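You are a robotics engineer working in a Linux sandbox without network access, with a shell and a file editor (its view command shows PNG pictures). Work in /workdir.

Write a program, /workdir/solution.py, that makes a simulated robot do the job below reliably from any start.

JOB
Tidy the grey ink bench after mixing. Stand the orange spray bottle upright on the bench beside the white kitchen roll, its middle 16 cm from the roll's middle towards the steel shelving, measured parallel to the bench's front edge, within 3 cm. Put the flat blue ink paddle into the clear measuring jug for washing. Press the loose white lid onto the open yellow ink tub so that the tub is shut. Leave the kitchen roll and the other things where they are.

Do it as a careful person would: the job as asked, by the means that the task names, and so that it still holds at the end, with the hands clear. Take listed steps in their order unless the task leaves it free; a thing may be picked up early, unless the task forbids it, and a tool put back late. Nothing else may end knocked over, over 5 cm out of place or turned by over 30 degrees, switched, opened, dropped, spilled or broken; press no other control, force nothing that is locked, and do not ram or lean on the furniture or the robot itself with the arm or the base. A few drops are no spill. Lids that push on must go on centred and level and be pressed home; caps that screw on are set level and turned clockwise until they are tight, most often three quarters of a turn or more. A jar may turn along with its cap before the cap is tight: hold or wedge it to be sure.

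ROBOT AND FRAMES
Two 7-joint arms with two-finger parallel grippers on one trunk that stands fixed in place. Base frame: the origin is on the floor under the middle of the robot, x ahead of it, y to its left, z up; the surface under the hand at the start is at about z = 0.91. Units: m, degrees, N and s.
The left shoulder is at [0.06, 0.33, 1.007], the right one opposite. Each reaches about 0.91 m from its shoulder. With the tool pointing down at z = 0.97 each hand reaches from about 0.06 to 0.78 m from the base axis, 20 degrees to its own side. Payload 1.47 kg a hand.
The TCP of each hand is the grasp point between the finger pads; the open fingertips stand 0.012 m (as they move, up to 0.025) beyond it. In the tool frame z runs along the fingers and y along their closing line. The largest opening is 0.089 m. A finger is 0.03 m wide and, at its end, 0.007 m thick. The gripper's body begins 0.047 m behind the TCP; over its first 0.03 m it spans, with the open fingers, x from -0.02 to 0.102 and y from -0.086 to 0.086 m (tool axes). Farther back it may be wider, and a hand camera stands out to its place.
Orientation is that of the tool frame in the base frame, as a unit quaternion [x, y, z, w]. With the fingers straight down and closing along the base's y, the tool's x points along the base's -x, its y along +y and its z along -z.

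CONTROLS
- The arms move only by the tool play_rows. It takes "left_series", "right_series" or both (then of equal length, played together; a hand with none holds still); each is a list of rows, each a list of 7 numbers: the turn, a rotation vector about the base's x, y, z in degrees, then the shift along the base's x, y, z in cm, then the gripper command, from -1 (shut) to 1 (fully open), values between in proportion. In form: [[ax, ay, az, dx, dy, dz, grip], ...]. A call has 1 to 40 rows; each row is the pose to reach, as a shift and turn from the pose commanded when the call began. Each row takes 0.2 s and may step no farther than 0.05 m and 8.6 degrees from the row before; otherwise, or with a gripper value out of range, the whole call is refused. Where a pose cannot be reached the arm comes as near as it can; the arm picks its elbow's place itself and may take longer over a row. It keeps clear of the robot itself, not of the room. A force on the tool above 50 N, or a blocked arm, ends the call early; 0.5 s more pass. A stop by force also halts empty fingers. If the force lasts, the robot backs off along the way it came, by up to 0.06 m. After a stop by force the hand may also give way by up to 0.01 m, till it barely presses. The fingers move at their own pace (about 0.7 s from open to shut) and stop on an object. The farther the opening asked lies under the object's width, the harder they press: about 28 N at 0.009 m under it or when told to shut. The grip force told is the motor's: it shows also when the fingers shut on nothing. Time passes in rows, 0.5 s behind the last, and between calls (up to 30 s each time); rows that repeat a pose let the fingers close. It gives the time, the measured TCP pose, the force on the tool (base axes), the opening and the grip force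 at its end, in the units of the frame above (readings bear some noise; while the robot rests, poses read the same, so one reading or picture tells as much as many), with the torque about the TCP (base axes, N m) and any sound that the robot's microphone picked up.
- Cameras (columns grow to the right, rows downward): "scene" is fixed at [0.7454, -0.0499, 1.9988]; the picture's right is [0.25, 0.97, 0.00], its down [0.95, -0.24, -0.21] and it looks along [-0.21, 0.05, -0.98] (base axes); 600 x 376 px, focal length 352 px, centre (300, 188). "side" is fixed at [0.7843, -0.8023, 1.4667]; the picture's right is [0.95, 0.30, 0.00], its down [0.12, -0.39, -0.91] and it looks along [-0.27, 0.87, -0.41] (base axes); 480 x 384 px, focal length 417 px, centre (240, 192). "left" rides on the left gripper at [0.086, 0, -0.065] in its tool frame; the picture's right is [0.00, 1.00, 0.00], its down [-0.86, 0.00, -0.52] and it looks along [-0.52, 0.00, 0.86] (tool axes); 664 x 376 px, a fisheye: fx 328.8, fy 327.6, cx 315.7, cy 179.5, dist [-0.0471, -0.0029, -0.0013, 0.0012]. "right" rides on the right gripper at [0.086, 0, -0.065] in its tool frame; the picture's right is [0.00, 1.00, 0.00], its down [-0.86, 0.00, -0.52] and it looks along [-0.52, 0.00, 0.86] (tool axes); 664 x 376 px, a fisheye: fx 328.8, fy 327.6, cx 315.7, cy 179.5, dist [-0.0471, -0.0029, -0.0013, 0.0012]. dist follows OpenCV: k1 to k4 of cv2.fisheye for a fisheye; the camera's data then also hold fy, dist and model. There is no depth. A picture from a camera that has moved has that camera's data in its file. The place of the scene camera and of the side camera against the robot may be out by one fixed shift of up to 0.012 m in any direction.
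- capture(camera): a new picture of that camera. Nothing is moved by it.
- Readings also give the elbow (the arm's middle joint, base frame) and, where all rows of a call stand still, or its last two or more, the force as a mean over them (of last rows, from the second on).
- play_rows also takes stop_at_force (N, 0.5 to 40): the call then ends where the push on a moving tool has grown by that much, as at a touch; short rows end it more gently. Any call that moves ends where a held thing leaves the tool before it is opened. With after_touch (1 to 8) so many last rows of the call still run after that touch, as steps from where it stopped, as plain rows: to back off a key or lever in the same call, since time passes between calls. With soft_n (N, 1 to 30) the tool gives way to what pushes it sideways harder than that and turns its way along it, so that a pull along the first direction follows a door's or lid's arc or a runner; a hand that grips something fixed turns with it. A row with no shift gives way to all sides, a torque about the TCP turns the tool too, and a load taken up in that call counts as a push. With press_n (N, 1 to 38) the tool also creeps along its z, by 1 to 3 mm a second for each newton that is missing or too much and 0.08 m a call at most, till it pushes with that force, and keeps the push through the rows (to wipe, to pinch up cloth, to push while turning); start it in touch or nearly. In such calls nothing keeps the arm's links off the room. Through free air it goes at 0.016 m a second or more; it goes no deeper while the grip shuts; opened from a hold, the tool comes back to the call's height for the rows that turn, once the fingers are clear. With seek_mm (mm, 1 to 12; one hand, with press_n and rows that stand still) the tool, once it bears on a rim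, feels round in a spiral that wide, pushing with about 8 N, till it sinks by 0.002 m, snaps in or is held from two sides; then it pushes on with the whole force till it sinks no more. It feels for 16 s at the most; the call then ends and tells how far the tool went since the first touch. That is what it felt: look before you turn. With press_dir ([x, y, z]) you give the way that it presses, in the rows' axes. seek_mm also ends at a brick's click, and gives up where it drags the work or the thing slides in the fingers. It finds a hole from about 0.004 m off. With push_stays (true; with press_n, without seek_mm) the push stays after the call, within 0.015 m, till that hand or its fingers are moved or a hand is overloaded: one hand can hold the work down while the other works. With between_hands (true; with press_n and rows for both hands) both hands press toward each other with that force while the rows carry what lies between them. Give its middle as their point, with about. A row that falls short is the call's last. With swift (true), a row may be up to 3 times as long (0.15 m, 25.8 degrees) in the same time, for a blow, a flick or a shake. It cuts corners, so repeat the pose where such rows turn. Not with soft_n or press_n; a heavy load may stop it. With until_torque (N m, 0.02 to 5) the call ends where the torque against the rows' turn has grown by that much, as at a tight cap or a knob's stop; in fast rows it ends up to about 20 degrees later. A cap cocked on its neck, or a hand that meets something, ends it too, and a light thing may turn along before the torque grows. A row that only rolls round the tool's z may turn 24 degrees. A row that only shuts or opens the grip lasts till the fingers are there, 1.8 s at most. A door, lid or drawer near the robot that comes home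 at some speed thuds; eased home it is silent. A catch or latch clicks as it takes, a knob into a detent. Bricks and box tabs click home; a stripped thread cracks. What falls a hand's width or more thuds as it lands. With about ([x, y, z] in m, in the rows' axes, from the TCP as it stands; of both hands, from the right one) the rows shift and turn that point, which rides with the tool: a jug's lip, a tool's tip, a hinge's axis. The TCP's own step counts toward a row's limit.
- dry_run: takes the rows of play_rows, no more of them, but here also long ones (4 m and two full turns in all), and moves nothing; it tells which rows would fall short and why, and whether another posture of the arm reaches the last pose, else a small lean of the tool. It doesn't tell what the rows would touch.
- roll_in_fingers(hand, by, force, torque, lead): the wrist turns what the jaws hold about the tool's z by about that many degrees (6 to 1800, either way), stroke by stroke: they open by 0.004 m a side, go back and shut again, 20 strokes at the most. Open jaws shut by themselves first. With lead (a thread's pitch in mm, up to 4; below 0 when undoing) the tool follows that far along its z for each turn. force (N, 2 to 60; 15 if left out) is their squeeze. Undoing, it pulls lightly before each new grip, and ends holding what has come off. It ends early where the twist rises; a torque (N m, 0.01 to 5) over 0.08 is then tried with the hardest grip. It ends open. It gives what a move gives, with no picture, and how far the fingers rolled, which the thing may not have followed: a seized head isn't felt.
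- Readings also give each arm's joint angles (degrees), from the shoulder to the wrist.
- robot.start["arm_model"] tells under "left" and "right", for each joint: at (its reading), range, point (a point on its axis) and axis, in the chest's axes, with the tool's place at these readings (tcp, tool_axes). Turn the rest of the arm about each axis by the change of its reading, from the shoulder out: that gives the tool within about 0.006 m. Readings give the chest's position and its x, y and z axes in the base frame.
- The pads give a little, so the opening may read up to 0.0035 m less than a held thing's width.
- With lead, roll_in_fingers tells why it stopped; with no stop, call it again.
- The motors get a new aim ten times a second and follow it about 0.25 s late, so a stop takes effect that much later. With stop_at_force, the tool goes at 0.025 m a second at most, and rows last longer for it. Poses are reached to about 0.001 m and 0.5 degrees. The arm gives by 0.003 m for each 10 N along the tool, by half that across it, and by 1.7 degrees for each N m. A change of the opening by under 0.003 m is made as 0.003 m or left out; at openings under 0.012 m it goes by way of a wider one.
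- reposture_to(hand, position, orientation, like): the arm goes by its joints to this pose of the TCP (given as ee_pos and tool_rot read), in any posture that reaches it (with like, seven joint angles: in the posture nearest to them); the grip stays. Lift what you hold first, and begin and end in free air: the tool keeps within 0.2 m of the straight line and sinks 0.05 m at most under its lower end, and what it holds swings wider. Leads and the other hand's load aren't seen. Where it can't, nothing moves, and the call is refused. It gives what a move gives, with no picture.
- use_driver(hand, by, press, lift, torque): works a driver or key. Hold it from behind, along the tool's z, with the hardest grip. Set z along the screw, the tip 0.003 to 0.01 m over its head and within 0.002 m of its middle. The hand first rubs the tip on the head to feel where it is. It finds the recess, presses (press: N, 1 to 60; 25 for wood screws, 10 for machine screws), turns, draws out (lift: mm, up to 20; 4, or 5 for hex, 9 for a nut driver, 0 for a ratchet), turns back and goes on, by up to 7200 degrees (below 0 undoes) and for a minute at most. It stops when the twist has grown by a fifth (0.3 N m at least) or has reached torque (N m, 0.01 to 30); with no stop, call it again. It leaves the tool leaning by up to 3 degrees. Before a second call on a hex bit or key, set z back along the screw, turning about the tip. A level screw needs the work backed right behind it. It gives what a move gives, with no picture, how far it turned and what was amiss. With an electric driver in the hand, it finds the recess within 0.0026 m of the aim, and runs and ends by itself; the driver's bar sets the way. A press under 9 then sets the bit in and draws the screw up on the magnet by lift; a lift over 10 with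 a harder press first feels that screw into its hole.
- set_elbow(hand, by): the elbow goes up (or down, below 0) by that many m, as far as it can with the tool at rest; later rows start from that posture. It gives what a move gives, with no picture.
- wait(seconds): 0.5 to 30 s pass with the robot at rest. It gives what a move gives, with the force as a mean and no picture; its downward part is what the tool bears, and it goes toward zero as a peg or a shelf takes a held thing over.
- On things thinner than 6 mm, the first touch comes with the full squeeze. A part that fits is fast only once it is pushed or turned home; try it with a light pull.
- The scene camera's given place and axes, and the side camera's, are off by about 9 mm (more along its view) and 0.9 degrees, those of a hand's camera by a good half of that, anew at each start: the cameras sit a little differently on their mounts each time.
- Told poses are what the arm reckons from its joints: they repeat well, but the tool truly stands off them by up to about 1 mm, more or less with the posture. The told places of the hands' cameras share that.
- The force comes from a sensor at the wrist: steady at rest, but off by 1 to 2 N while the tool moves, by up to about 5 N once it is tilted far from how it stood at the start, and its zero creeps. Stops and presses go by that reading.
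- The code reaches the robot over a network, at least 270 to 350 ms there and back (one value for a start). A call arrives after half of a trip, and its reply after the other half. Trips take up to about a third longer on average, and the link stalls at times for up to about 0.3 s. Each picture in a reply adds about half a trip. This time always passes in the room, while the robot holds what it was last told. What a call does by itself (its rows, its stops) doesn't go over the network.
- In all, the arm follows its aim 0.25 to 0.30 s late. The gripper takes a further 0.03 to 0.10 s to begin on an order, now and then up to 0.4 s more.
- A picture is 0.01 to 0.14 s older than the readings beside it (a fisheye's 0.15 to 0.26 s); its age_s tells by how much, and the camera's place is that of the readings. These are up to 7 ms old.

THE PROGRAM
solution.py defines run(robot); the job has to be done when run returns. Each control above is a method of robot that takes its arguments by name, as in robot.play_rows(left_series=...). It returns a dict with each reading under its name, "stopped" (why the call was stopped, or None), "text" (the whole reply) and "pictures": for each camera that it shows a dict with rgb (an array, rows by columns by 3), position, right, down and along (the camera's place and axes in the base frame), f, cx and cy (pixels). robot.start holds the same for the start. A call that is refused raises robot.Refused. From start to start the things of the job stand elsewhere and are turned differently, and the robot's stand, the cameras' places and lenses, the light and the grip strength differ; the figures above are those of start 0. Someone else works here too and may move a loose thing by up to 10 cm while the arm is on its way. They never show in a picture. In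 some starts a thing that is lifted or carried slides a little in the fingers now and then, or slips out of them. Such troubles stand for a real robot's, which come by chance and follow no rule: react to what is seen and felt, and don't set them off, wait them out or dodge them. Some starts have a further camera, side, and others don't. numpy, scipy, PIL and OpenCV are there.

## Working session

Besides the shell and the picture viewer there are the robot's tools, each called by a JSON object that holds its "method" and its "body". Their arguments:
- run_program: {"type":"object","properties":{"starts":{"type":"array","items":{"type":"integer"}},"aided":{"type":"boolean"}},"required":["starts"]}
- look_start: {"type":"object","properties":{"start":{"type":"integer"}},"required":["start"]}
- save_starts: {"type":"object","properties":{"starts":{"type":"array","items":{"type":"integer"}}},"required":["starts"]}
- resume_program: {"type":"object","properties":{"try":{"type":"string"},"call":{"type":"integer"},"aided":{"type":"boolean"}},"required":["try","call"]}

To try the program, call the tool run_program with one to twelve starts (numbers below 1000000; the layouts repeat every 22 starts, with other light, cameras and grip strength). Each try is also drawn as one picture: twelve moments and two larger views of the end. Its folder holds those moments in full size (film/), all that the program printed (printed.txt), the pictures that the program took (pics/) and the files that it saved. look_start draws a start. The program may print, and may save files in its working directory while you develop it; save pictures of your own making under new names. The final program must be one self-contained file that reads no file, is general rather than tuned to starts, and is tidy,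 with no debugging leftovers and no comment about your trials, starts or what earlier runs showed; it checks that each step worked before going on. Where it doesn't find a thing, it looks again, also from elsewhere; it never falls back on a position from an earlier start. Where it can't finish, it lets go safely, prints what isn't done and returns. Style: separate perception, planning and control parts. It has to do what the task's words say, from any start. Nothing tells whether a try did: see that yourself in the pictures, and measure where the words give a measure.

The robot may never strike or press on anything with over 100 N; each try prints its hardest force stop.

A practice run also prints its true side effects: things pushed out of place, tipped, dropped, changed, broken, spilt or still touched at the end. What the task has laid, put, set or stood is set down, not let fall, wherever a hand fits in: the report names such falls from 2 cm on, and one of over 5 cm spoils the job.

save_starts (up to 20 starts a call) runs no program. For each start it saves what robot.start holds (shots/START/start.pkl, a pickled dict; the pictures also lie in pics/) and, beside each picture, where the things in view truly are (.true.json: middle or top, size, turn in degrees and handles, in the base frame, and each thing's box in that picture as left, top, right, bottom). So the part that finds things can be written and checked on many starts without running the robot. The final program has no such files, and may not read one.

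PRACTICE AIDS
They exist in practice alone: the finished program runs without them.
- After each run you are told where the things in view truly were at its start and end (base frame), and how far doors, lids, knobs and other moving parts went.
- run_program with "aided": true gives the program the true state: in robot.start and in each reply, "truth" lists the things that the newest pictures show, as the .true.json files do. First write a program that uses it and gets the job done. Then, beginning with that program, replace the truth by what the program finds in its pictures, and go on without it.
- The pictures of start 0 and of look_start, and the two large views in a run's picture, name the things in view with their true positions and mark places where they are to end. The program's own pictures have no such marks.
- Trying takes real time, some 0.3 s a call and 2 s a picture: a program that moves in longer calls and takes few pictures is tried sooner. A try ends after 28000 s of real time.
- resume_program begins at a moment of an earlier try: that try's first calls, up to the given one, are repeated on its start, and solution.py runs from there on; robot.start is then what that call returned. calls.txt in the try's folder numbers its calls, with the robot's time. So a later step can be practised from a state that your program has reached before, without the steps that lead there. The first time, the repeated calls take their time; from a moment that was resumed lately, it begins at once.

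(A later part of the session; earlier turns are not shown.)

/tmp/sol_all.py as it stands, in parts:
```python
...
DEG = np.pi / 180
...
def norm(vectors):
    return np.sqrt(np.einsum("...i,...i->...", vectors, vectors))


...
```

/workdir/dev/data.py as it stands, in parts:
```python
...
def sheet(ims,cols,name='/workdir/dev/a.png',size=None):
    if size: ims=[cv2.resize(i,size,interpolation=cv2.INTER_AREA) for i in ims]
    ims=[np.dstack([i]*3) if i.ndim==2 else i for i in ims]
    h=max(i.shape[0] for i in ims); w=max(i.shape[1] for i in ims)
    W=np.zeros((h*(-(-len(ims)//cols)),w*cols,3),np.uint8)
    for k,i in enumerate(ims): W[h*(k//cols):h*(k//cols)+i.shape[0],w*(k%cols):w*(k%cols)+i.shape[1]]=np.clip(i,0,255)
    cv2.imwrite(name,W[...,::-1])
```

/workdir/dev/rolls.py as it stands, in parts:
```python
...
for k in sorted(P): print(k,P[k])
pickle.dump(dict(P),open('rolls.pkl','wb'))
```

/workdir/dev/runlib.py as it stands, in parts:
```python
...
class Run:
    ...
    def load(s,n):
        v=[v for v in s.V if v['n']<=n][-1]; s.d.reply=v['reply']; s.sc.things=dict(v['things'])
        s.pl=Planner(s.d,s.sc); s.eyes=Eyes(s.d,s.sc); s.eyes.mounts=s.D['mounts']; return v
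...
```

{"method": "run_program", "body": {"starts": [154,155,156,157,158,159,160,161,162,163,164,165]}}

```text
start 154: the program ran to its end; ended at 716 s after 345 calls; force stops 0; side effects: none; picture: runs/052_start154/film.png
truly, at the start (base frame, m): small spray bottle middle [0.826, -0.002, 0.932], turned 105.0 degrees; ink bench worktop top [0.638, 0.05, 0.91], turned -90.0 degrees; blue ink paddle middle [0.363, 0.08, 0.916], turned 90.0 degrees; measuring jug middle [0.717, -0.241, 0.982], turned 179.0 degrees; yellow ink tub middle [0.391, -0.145, 0.964], turned -159.0 degrees; yellow ink tub lid middle [0.478, 0.07, 0.915], turned 90.0 degrees
truly, at the end (base frame, m): small spray bottle middle [0.657, 0.229, 1.022], turned 178.0 degrees; ink bench worktop top [0.638, 0.05, 0.91], turned -90.0 degrees; blue ink paddle middle [0.76, -0.242, 1.019], turned -178.0 degrees; measuring jug middle [0.718, -0.242, 0.982], turned 179.0 degrees; yellow ink tub middle [0.388, -0.151, 0.964], turned -158.0 degrees; mixing cup middle [0.45, -0.5, 0.955], turned 90.0 degrees
truly, parts that move: kitchen scale tare button slides from 0 (shut) to 2 (open) mm: -0 at the start, -0 to -0 on the way, -0 at the end; small spray bottle trigger turns from 0 (shut) to 20 (open) degrees: -0 at the start, -0 to -0 on the way, -0 at the end; top ink bench drawer slides from 0 (shut) to 475 (open) mm: 0 at the start, 0 to 0 on the way, 0 at the end; second ink bench drawer slides from 0 (shut) to 475 (open) mm: 0 at the start, 0 to 0 on the way, 0 at the end; left ink bench cupboard door turns from 0 (shut) to 94 (open) degrees: 0 at the start, 0 to 0 on the way, 0 at the end
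Setback: the bottle has slipped out of the fingers.
Setback: the paddle has slipped out of the fingers.
The bench is tidy.

start 155: the program ran to its end; ended at 634 s after 290 calls; force stops 0; side effects: none; picture: runs/052_start155/film.png
truly, at the start (base frame, m): small spray bottle middle [0.867, 0.133, 0.932], turned 91.0 degrees; ink bench worktop top [0.688, 0.05, 0.91], turned -90.0 degrees; blue ink paddle middle [0.435, 0.203, 0.916], turned 90.0 degrees; measuring jug middle [0.885, -0.122, 0.982], turned -101.0 degrees; yellow ink tub middle [0.5, -0.159, 0.964], turned -59.0 degrees
truly, at the end (base frame, m): small spray bottle middle [0.68, 0.289, 1.022], turned 105.0 degrees; ink bench worktop top [0.688, 0.05, 0.91], turned -90.0 degrees; blue ink paddle middle [0.864, -0.12, 1.02], turned 29.0 degrees; measuring jug middle [0.885, -0.122, 0.982], turned -101.0 degrees; yellow ink tub middle [0.498, -0.164, 0.964], turned -59.0 degrees
truly, parts that move: small spray bottle trigger turns from 0 (shut) to 20 (open) degrees: -0 at the start, -0 to -0 on the way, -0 at the end; top ink bench drawer slides from 0 (shut) to 475 (open) mm: 0 at the start, 0 to 0 on the way, 0 at the end; second ink bench drawer slides from 0 (shut) to 475 (open) mm: 0 at the start, 0 to 0 on the way, 0 at the end; kitchen scale tare button slides from 0 (shut) to 2 (open) mm: -0 at the start, -0 to -0 on the way, -0 at the end; left ink bench cupboard door turns from 0 (shut) to 94 (open) degrees: 0 at the start, 0 to 0 on the way, 0 at the end
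Setback: the paddle is no longer before the fingers.
The bench is tidy.

start 156: the program ran to its end; ended at 583 s after 269 calls; force stops 0; side effects: none; picture: runs/052_start156/film.png
truly, at the start (base frame, m): small spray bottle middle [0.767, 0.215, 0.932], turned 91.0 degrees; ink bench worktop top [0.588, 0.1, 0.91], turned -90.0 degrees; blue ink paddle middle [0.335, 0.285, 0.916], turned 90.0 degrees; measuring jug middle [0.544, -0.081, 0.982], turned -50.0 degrees; yellow ink tub middle [0.365, -0.076, 0.964], turned 89.0 degrees; yellow ink tub lid middle [0.45, 0.275, 0.915], turned 90.0 degrees; scrubbing brush middle [0.609, 0.191, 0.952], turned 89.0 degrees
truly, at the end (base frame, m): small spray bottle middle [0.605, 0.357, 1.022], turned 152.0 degrees; ink bench worktop top [0.588, 0.1, 0.91], turned -90.0 degrees; blue ink paddle middle [0.559, -0.065, 1.021], turned -169.0 degrees; measuring jug middle [0.544, -0.081, 0.982], turned -50.0 degrees; yellow ink tub middle [0.366, -0.082, 0.964], turned 90.0 degrees; mixing cup middle [0.4, -0.45, 0.955], turned 90.0 degrees; small spray bottle trigger middle [0.632, 0.343, 1.09], turned to -0.0 degrees (shut 0.0, open 20.0)
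truly, parts that move: kitchen scale tare button slides from 0 (shut) to 2 (open) mm: -0 at the start, -0 to -0 on the way, -0 at the end; small spray bottle trigger turns from 0 (shut) to 20 (open) degrees: -0 at the start, -0 to -0 on the way, -0 at the end
The bench is tidy.

start 157: the program ran to its end; ended at 609 s after 275 calls; force stops 0; side effects: none; picture: runs/052_start157/film.png
truly, at the start (base frame, m): small spray bottle middle [0.817, 0.127, 0.932], turned 91.0 degrees; ink bench worktop top [0.638, 0.05, 0.91], turned -90.0 degrees; blue ink paddle middle [0.385, 0.197, 0.916], turned 90.0 degrees; measuring jug middle [0.622, -0.2, 0.982], turned 168.0 degrees; yellow ink tub middle [0.531, 0.041, 0.964], turned -92.0 degrees
truly, at the end (base frame, m): small spray bottle middle [0.635, 0.365, 1.022], turned 167.0 degrees; ink bench worktop top [0.638, 0.05, 0.91], turned -90.0 degrees; blue ink paddle middle [0.647, -0.18, 1.021], turned -117.0 degrees; measuring jug middle [0.622, -0.2, 0.982], turned 168.0 degrees; yellow ink tub middle [0.529, 0.034, 0.964], turned -91.0 degrees; mixing cup middle [0.45, -0.5, 0.955], turned 90.0 degrees
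truly, parts that move: kitchen scale tare button slides from 0 (shut) to 2 (open) mm: -0 at the start, -0 to -0 on the way, -0 at the end; small spray bottle trigger turns from 0 (shut) to 20 (open) degrees: -0 at the start, -0 to -0 on the way, -0 at the end; top ink bench drawer slides from 0 (shut) to 475 (open) mm: 0 at the start, 0 to 0 on the way, 0 at the end; second ink bench drawer slides from 0 (shut) to 475 (open) mm: 0 at the start, 0 to 0 on the way, 0 at the end; left ink bench cupboard door turns from 0 (shut) to 94 (open) degrees: 0 at the start, 0 to 0 on the way, 0 at the end
The bench is tidy.

start 158: the program ran to its end; ended at 464 s after 204 calls; force stops 0; side effects: none; picture: runs/052_start158/film.png
truly, at the start (base frame, m): small spray bottle middle [0.726, 0.045, 1.003], turned 56.0 degrees; ink bench worktop top [0.538, 0.05, 0.91], turned -90.0 degrees; blue ink paddle middle [0.285, 0.131, 0.916], turned 90.0 degrees; measuring jug middle [0.73, -0.032, 0.982], turned -156.0 degrees; yellow ink tub middle [0.413, -0.124, 0.964], turned -25.0 degrees; scrubbing brush middle [0.554, 0.037, 0.952], turned 92.0 degrees; sponge middle [0.45, -0.37, 0.926]; yellow ink tub lid middle [0.4, 0.121, 0.915], turned 90.0 degrees
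truly, at the end (base frame, m): small spray bottle middle [0.528, 0.226, 1.022], turned 71.0 degrees; ink bench worktop top [0.538, 0.05, 0.91], turned -90.0 degrees; blue ink paddle middle [0.771, -0.013, 1.02], turned -140.0 degrees; measuring jug middle [0.73, -0.032, 0.982], turned -155.0 degrees; yellow ink tub middle [0.41, -0.131, 0.964], turned -23.0 degrees; kitchen roll middle [0.528, 0.404, 1.025], turned 90.0 degrees; mixing cup middle [0.35, -0.5, 0.955], turned 90.0 degrees; small spray bottle trigger middle [0.518, 0.197, 1.09], turned to -0.0 degrees (shut 0.0, open 20.0)
truly, parts that move: small spray bottle trigger turns from 0 (shut) to 20 (open) degrees: -0 at the start, -0 to -0 on the way, -0 at the end; kitchen scale tare button slides from 0 (shut) to 2 (open) mm: -0 at the start, -0 to -0 on the way, -0 at the end; top ink bench drawer slides from 0 (shut) to 475 (open) mm: 0 at the start, 0 to 0 on the way, 0 at the end; second ink bench drawer slides from 0 (shut) to 475 (open) mm: 0 at the start, 0 to 0 on the way, 0 at the end
The bench is tidy.

start 159: the program ran to its end; ended at 522 s after 246 calls; force stops 0; side effects: none; picture: runs/052_start159/film.png
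truly, at the start (base frame, m): small spray bottle middle [0.767, 0.163, 0.932], turned 91.0 degrees; ink bench worktop top [0.588, 0.1, 0.91], turned -90.0 degrees; blue ink paddle middle [0.34, 0.253, 0.916], turned 95.0 degrees; measuring jug middle [0.631, -0.103, 0.982], turned -70.0 degrees; yellow ink tub middle [0.389, -0.09, 0.964], turned -125.0 degrees; yellow ink tub lid middle [0.45, 0.223, 0.915], turned 90.0 degrees; kitchen roll middle [0.577, 0.488, 1.025], turned 90.0 degrees
truly, at the end (base frame, m): small spray bottle middle [0.583, 0.329, 1.022], turned 167.0 degrees; ink bench worktop top [0.588, 0.1, 0.91], turned -90.0 degrees; blue ink paddle middle [0.65, -0.083, 1.021], turned -166.0 degrees; measuring jug middle [0.631, -0.103, 0.982], turned -70.0 degrees; yellow ink tub middle [0.386, -0.098, 0.964], turned -122.0 degrees; mixing cup middle [0.4, -0.45, 0.955], turned 90.0 degrees; small spray bottle trigger middle [0.613, 0.322, 1.09], turned to -0.0 degrees (shut 0.0, open 20.0); kitchen roll middle [0.577, 0.488, 1.025], turned 90.0 degrees
truly, parts that move: kitchen scale tare button slides from 0 (shut) to 2 (open) mm: -0 at the start, -0 to -0 on the way, -0 at the end; small spray bottle trigger turns from 0 (shut) to 20 (open) degrees: -0 at the start, -0 to -0 on the way, -0 at the end; left ink bench cupboard door turns from 0 (shut) to 94 (open) degrees: 0 at the start, 0 to 0 on the way, 0 at the end
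The bench is tidy.

start 160: the program ran to its end; ended at 586 s after 257 calls; force stops 0; side effects: none; picture: runs/052_start160/film.png
truly, at the start (base frame, m): small spray bottle middle [0.767, 0.121, 0.932], turned 91.0 degrees; ink bench worktop top [0.588, 0.05, 0.91], turned -90.0 degrees; blue ink paddle middle [0.335, 0.191, 0.916], turned 90.0 degrees; measuring jug middle [0.569, -0.103, 0.982], turned 97.0 degrees; yellow ink tub middle [0.371, -0.089, 0.964], turned 86.0 degrees; yellow ink tub lid middle [0.45, 0.181, 0.915], turned 90.0 degrees; kitchen roll middle [0.593, 0.467, 1.025], turned 90.0 degrees; scrubbing brush middle [0.609, 0.097, 0.952], turned 89.0 degrees
truly, at the end (base frame, m): small spray bottle middle [0.598, 0.303, 1.022], turned 105.0 degrees; ink bench worktop top [0.588, 0.05, 0.91], turned -90.0 degrees; blue ink paddle middle [0.596, -0.118, 1.021], turned 179.0 degrees; measuring jug middle [0.569, -0.103, 0.982], turned 97.0 degrees; yellow ink tub middle [0.368, -0.096, 0.964], turned 87.0 degrees; mixing cup middle [0.4, -0.5, 0.955], turned 90.0 degrees; small spray bottle trigger middle [0.606, 0.273, 1.09], turned to -0.0 degrees (shut 0.0, open 20.0); kitchen roll middle [0.593, 0.467, 1.025], turned 90.0 degrees
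truly, parts that move: kitchen scale tare button slides from 0 (shut) to 2 (open) mm: -0 at the start, -0 to -0 on the way, -0 at the end; small spray bottle trigger turns from 0 (shut) to 20 (open) degrees: -0 at the start, -0 to -0 on the way, -0 at the end; top ink bench drawer slides from 0 (shut) to 475 (open) mm: 0 at the start, 0 to 0 on the way, 0 at the end; second ink bench drawer slides from 0 (shut) to 475 (open) mm: 0 at the start, 0 to 0 on the way, 0 at the end; third ink bench drawer slides from 0 (shut) to 475 (open) mm: 0 at the start, 0 to 0 on the way, 0 at the end
The bench is tidy.

start 161: the program ran to its end; ended at 517 s after 246 calls; force stops 0; side effects: none; picture: runs/052_start161/film.png
truly, at the start (base frame, m): small spray bottle middle [0.767, 0.024, 0.932], turned 91.0 degrees; ink bench worktop top [0.588, 0.0, 0.91], turned -90.0 degrees; blue ink paddle middle [0.335, 0.094, 0.916], turned 90.0 degrees; measuring jug middle [0.821, -0.273, 0.982], turned 136.0 degrees; yellow ink tub middle [0.405, -0.223, 0.964], turned 172.0 degrees; yellow ink tub lid middle [0.45, 0.084, 0.915], turned 90.0 degrees; kitchen roll middle [0.597, 0.367, 1.025], turned 90.0 degrees; scrubbing brush middle [0.609, 0.001, 0.952], turned 89.0 degrees
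truly, at the end (base frame, m): small spray bottle middle [0.606, 0.203, 1.022], turned 91.0 degrees; ink bench worktop top [0.588, 0.0, 0.91], turned -90.0 degrees; blue ink paddle middle [0.813, -0.264, 1.02], turned -47.0 degrees; measuring jug middle [0.821, -0.273, 0.982], turned 136.0 degrees; yellow ink tub middle [0.406, -0.229, 0.964], turned 175.0 degrees; yellow ink tub lid middle [0.406, -0.229, 1.016], turned 92.0 degrees; mixing cup middle [0.4, -0.55, 0.955], turned 90.0 degrees
truly, parts that move: kitchen scale tare button slides from 0 (shut) to 2 (open) mm: -0 at the start, -0 to -0 on the way, -0 at the end; small spray bottle trigger turns from 0 (shut) to 20 (open) degrees: -0 at the start, -0 to -0 on the way, -0 at the end; top ink bench drawer slides from 0 (shut) to 475 (open) mm: 0 at the start, 0 to 0 on the way, 0 at the end; second ink bench drawer slides from 0 (shut) to 475 (open) mm: 0 at the start, 0 to 0 on the way, 0 at the end; left ink bench cupboard door turns from 0 (shut) to 94 (open) degrees: 0 at the start, 0 to 0 on the way, 0 at the end
The bench is tidy.

start 162: the program ran to its end; ended at 781 s after 384 calls; force stops 0; side effects: none; picture: runs/052_start162/film.png
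truly, at the start (base frame, m): small spray bottle middle [0.767, 0.135, 0.932], turned 91.0 degrees; ink bench worktop top [0.588, 0.05, 0.91], turned -90.0 degrees; blue ink paddle middle [0.334, 0.265, 0.916], turned 83.0 degrees; measuring jug middle [0.818, -0.021, 0.982], turned -34.0 degrees; yellow ink tub middle [0.356, -0.02, 0.964], turned 56.0 degrees; yellow ink tub lid middle [0.45, 0.195, 0.915], turned 90.0 degrees; scrubbing brush middle [0.609, 0.112, 0.952], turned 89.0 degrees; kitchen roll middle [0.6, 0.44, 1.025], turned 90.0 degrees
truly, at the end (base frame, m): small spray bottle middle [0.6, 0.276, 1.022], turned 91.0 degrees; ink bench worktop top [0.588, 0.05, 0.91], turned -90.0 degrees; blue ink paddle middle [0.778, -0.011, 1.02], turned -1.0 degrees; measuring jug middle [0.818, -0.021, 0.982], turned -34.0 degrees; yellow ink tub middle [0.356, -0.016, 0.964], turned 58.0 degrees; mixing cup middle [0.4, -0.5, 0.955], turned 90.0 degrees; kitchen roll middle [0.6, 0.44, 1.025], turned 90.0 degrees
truly, parts that move: kitchen scale tare button slides from 0 (shut) to 2 (open) mm: -0 at the start, -0 to -0 on the way, -0 at the end; small spray bottle trigger turns from 0 (shut) to 20 (open) degrees: -0 at the start, -0 to -0 on the way, -0 at the end; top ink bench drawer slides from 0 (shut) to 475 (open) mm: 0 at the start, 0 to 0 on the way, 0 at the end
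Setback: the bottle has shifted in the fingers.
Setback: the bottle has shifted in the fingers.
The bench is tidy.

start 163: the program ran to its end; ended at 903 s after 420 calls; force stops 0; side effects: none; picture: runs/052_start163/film.png
truly, at the start (base frame, m): small spray bottle middle [0.867, 0.077, 0.932], turned 91.0 degrees; ink bench worktop top [0.688, 0.05, 0.91], turned -90.0 degrees; blue ink paddle middle [0.52, 0.365, 0.916], turned -81.0 degrees; measuring jug middle [0.709, -0.194, 0.982], turned -42.0 degrees; yellow ink tub middle [0.482, -0.14, 0.964], turned -16.0 degrees
truly, at the end (base frame, m): small spray bottle middle [0.676, 0.247, 1.022], turned 106.0 degrees; ink bench worktop top [0.688, 0.05, 0.91], turned -90.0 degrees; blue ink paddle middle [0.724, -0.185, 1.02], turned 178.0 degrees; measuring jug middle [0.709, -0.194, 0.982], turned -42.0 degrees; yellow ink tub middle [0.478, -0.148, 0.964], turned -14.0 degrees
truly, parts that move: small spray bottle trigger turns from 0 (shut) to 20 (open) degrees: -0 at the start, -0 to -0 on the way, -0 at the end; top ink bench drawer slides from 0 (shut) to 475 (open) mm: 0 at the start, 0 to 0 on the way, 0 at the end; kitchen scale tare button slides from 0 (shut) to 2 (open) mm: -0 at the start, -0 to -0 on the way, -0 at the end; left ink bench cupboard door turns from 0 (shut) to 94 (open) degrees: 0 at the start, 0 to 0 on the way, 0 at the end; second ink bench drawer slides from 0 (shut) to 475 (open) mm: 0 at the start, 0 to 0 on the way, 0 at the end
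Setback: the bottle has slipped out of the fingers.
Setback: the paddle is no longer before the fingers.
Setback: the paddle has slipped out of the fingers.
Setback: the paddle has slipped out of the fingers.
The bench is tidy.

start 164: the program ran to its end; ended at 828 s after 382 calls; force stops 0; side effects: none; picture: runs/052_start164/film.png
truly, at the start (base frame, m): small spray bottle middle [0.816, -0.053, 0.932], turned 81.0 degrees; ink bench worktop top [0.638, 0.05, 0.91], turned -90.0 degrees; blue ink paddle middle [0.373, 0.245, 0.916], turned -77.0 degrees; measuring jug middle [0.82, -0.182, 0.982], turned 60.0 degrees; yellow ink tub middle [0.47, -0.11, 0.964], turned 90.0 degrees; kitchen roll middle [0.63, 0.295, 1.025], turned 90.0 degrees; yellow ink tub lid middle [0.5, 0.02, 0.915], turned 90.0 degrees
truly, at the end (base frame, m): small spray bottle middle [0.632, 0.129, 1.022], turned 88.0 degrees; ink bench worktop top [0.638, 0.05, 0.91], turned -90.0 degrees; blue ink paddle middle [0.79, -0.182, 1.02], turned -28.0 degrees; measuring jug middle [0.82, -0.182, 0.982], turned 60.0 degrees; yellow ink tub middle [0.47, -0.116, 0.964], turned 91.0 degrees; mixing cup middle [0.45, -0.5, 0.955], turned 90.0 degrees
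truly, parts that move: kitchen scale tare button slides from 0 (shut) to 2 (open) mm: -0 at the start, -0 to -0 on the way, -0 at the end; small spray bottle trigger turns from 0 (shut) to 20 (open) degrees: -0 at the start, -0 to -0 on the way, -0 at the end; top ink bench drawer slides from 0 (shut) to 475 (open) mm: 0 at the start, 0 to 0 on the way, 0 at the end; second ink bench drawer slides from 0 (shut) to 475 (open) mm: 0 at the start, 0 to 0 on the way, 0 at the end; left ink bench cupboard door turns from 0 (shut) to 94 (open) degrees: 0 at the start, 0 to 0 on the way, 0 at the end
Setback: the paddle is no longer before the fingers.
Setback: the paddle has slipped out of the fingers.
Setback: the paddle has slipped out of the fingers.
The bench is tidy.

start 165: the program ran to its end; ended at 832 s after 384 calls; force stops 0; side effects: none; picture: runs/052_start165/film.png
truly, at the start (base frame, m): small spray bottle middle [0.817, 0.072, 0.932], turned 91.0 degrees; ink bench worktop top [0.638, 0.0, 0.91], turned -90.0 degrees; blue ink paddle middle [0.363, 0.202, 0.916], turned 83.0 degrees; measuring jug middle [0.839, -0.224, 0.982], turned -122.0 degrees; yellow ink tub middle [0.438, -0.07, 0.964], turned 27.0 degrees; yellow ink tub lid middle [0.5, 0.132, 0.915], turned 90.0 degrees
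truly, at the end (base frame, m): small spray bottle middle [0.664, 0.324, 1.022], turned 169.0 degrees; ink bench worktop top [0.638, 0.0, 0.91], turned -90.0 degrees; blue ink paddle middle [0.824, -0.2, 1.02], turned -28.0 degrees; measuring jug middle [0.839, -0.224, 0.982], turned -122.0 degrees; yellow ink tub middle [0.432, -0.079, 0.964], turned 27.0 degrees; mixing cup middle [0.45, -0.55, 0.955], turned 90.0 degrees
truly, parts that move: kitchen scale tare button slides from 0 (shut) to 2 (open) mm: -0 at the start, -0 to -0 on the way, -0 at the end; small spray bottle trigger turns from 0 (shut) to 20 (open) degrees: -0 at the start, -0 to -0 on the way, -0 at the end; top ink bench drawer slides from 0 (shut) to 475 (open) mm: 0 at the start, 0 to 0 on the way, 0 at the end; second ink bench drawer slides from 0 (shut) to 475 (open) mm: 0 at the start, 0 to 0 on the way, 0 at the end; third ink bench drawer slides from 0 (shut) to 475 (open) mm: 0 at the start, 0 to 0 on the way, 0 at the end; left ink bench cupboard door turns from 0 (shut) to 94 (open) degrees: 0 at the start, 0 to 0 on the way, 0 at the end
Setback: a move was cut short: stopped in row 6 (right hand): the force on the tool changed by as much as was asked; the commanded pose now lies on the row's line, as far along as the tool got.
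Setback: the paddle has slipped out of the fingers.
Setback: the paddle has slipped out of the fingers.
The bench is tidy.
```

```bash
cd /workdir/dev; cat > chk52.py <<'EOF'
from data import *
P=pickle.load(open('rolls.pkl','rb'))
E={154:((.657,.229),(.76,-.242),(.718,-.242,179)),155:((.68,.289),(.864,-.12),(.885,-.122,-101)),156:((.605,.357),(.559,-.065),(.544,-.081,-50)),
157:((.635,.365),(.647,-.18),(.622,-.2,168)),158:((.528,.226),(.771,-.013),(.73,-.032,-155)),159:((.583,.329),(.65,-.083),(.631,-.103,-70)),
160:((.598,.303),(.596,-.118),(.569,-.103,97)),161:((.606,.203),(.813,-.264),(.821,-.273,136)),162:((.6,.276),(.778,-.011),(.818,-.021,-34)),
163:((.676,.247),(.724,-.185),(.709,-.194,-42)),164:((.632,.129),(.79,-.182),(.82,-.182,60)),165:((.664,.324),(.824,-.2),(.839,-.224,-122))}
ims=[]
for s,(b,p,j) in E.items():
    roll=np.array(list(P[s%22])[0]); off=np.array(b)-roll-(0,-.16); a=j[2]*DEG
    print(s,'bottle off mm',(off*1e3).round(),round(norm(off)*1e3),'paddle from jug axis mm',round(norm(np.array(p)-j[:2]+0.015*np.array([np.cos(a),np.sin(a)]))*1e3))
    im=cv2.imread(f'/workdir/runs/052_start{s}/film.png')[600:,:640,::-1].copy(); cv2.putText(im,str(s),(5,25),0,0.9,(255,255,0),2); ims.append(im)
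sheet(ims,3)
EOF
python chk52.py
```

```text
154 bottle off mm [ 5. -2.] 5 paddle from jug axis mm 27
155 bottle off mm [-2. -5.] 5 paddle from jug axis mm 27
156 bottle off mm [ 7. -1.] 7 paddle from jug axis mm 25
157 bottle off mm [10. -1.] 10 paddle from jug axis mm 25
158 bottle off mm [  0. -18.] 18 paddle from jug axis mm 30
159 bottle off mm [6. 1.] 6 paddle from jug axis mm 25
160 bottle off mm [ 5. -4.] 6 paddle from jug axis mm 25
161 bottle off mm [ 9. -4.] 10 paddle from jug axis mm 27
162 bottle off mm [ 0. -4.] 4 paddle from jug axis mm 28
163 bottle off mm [ 0. -4.] 4 paddle from jug axis mm 26
164 bottle off mm [ 2. -6.] 6 paddle from jug axis mm 26
165 bottle off mm [ 4. -1.] 4 paddle from jug axis mm 26
```

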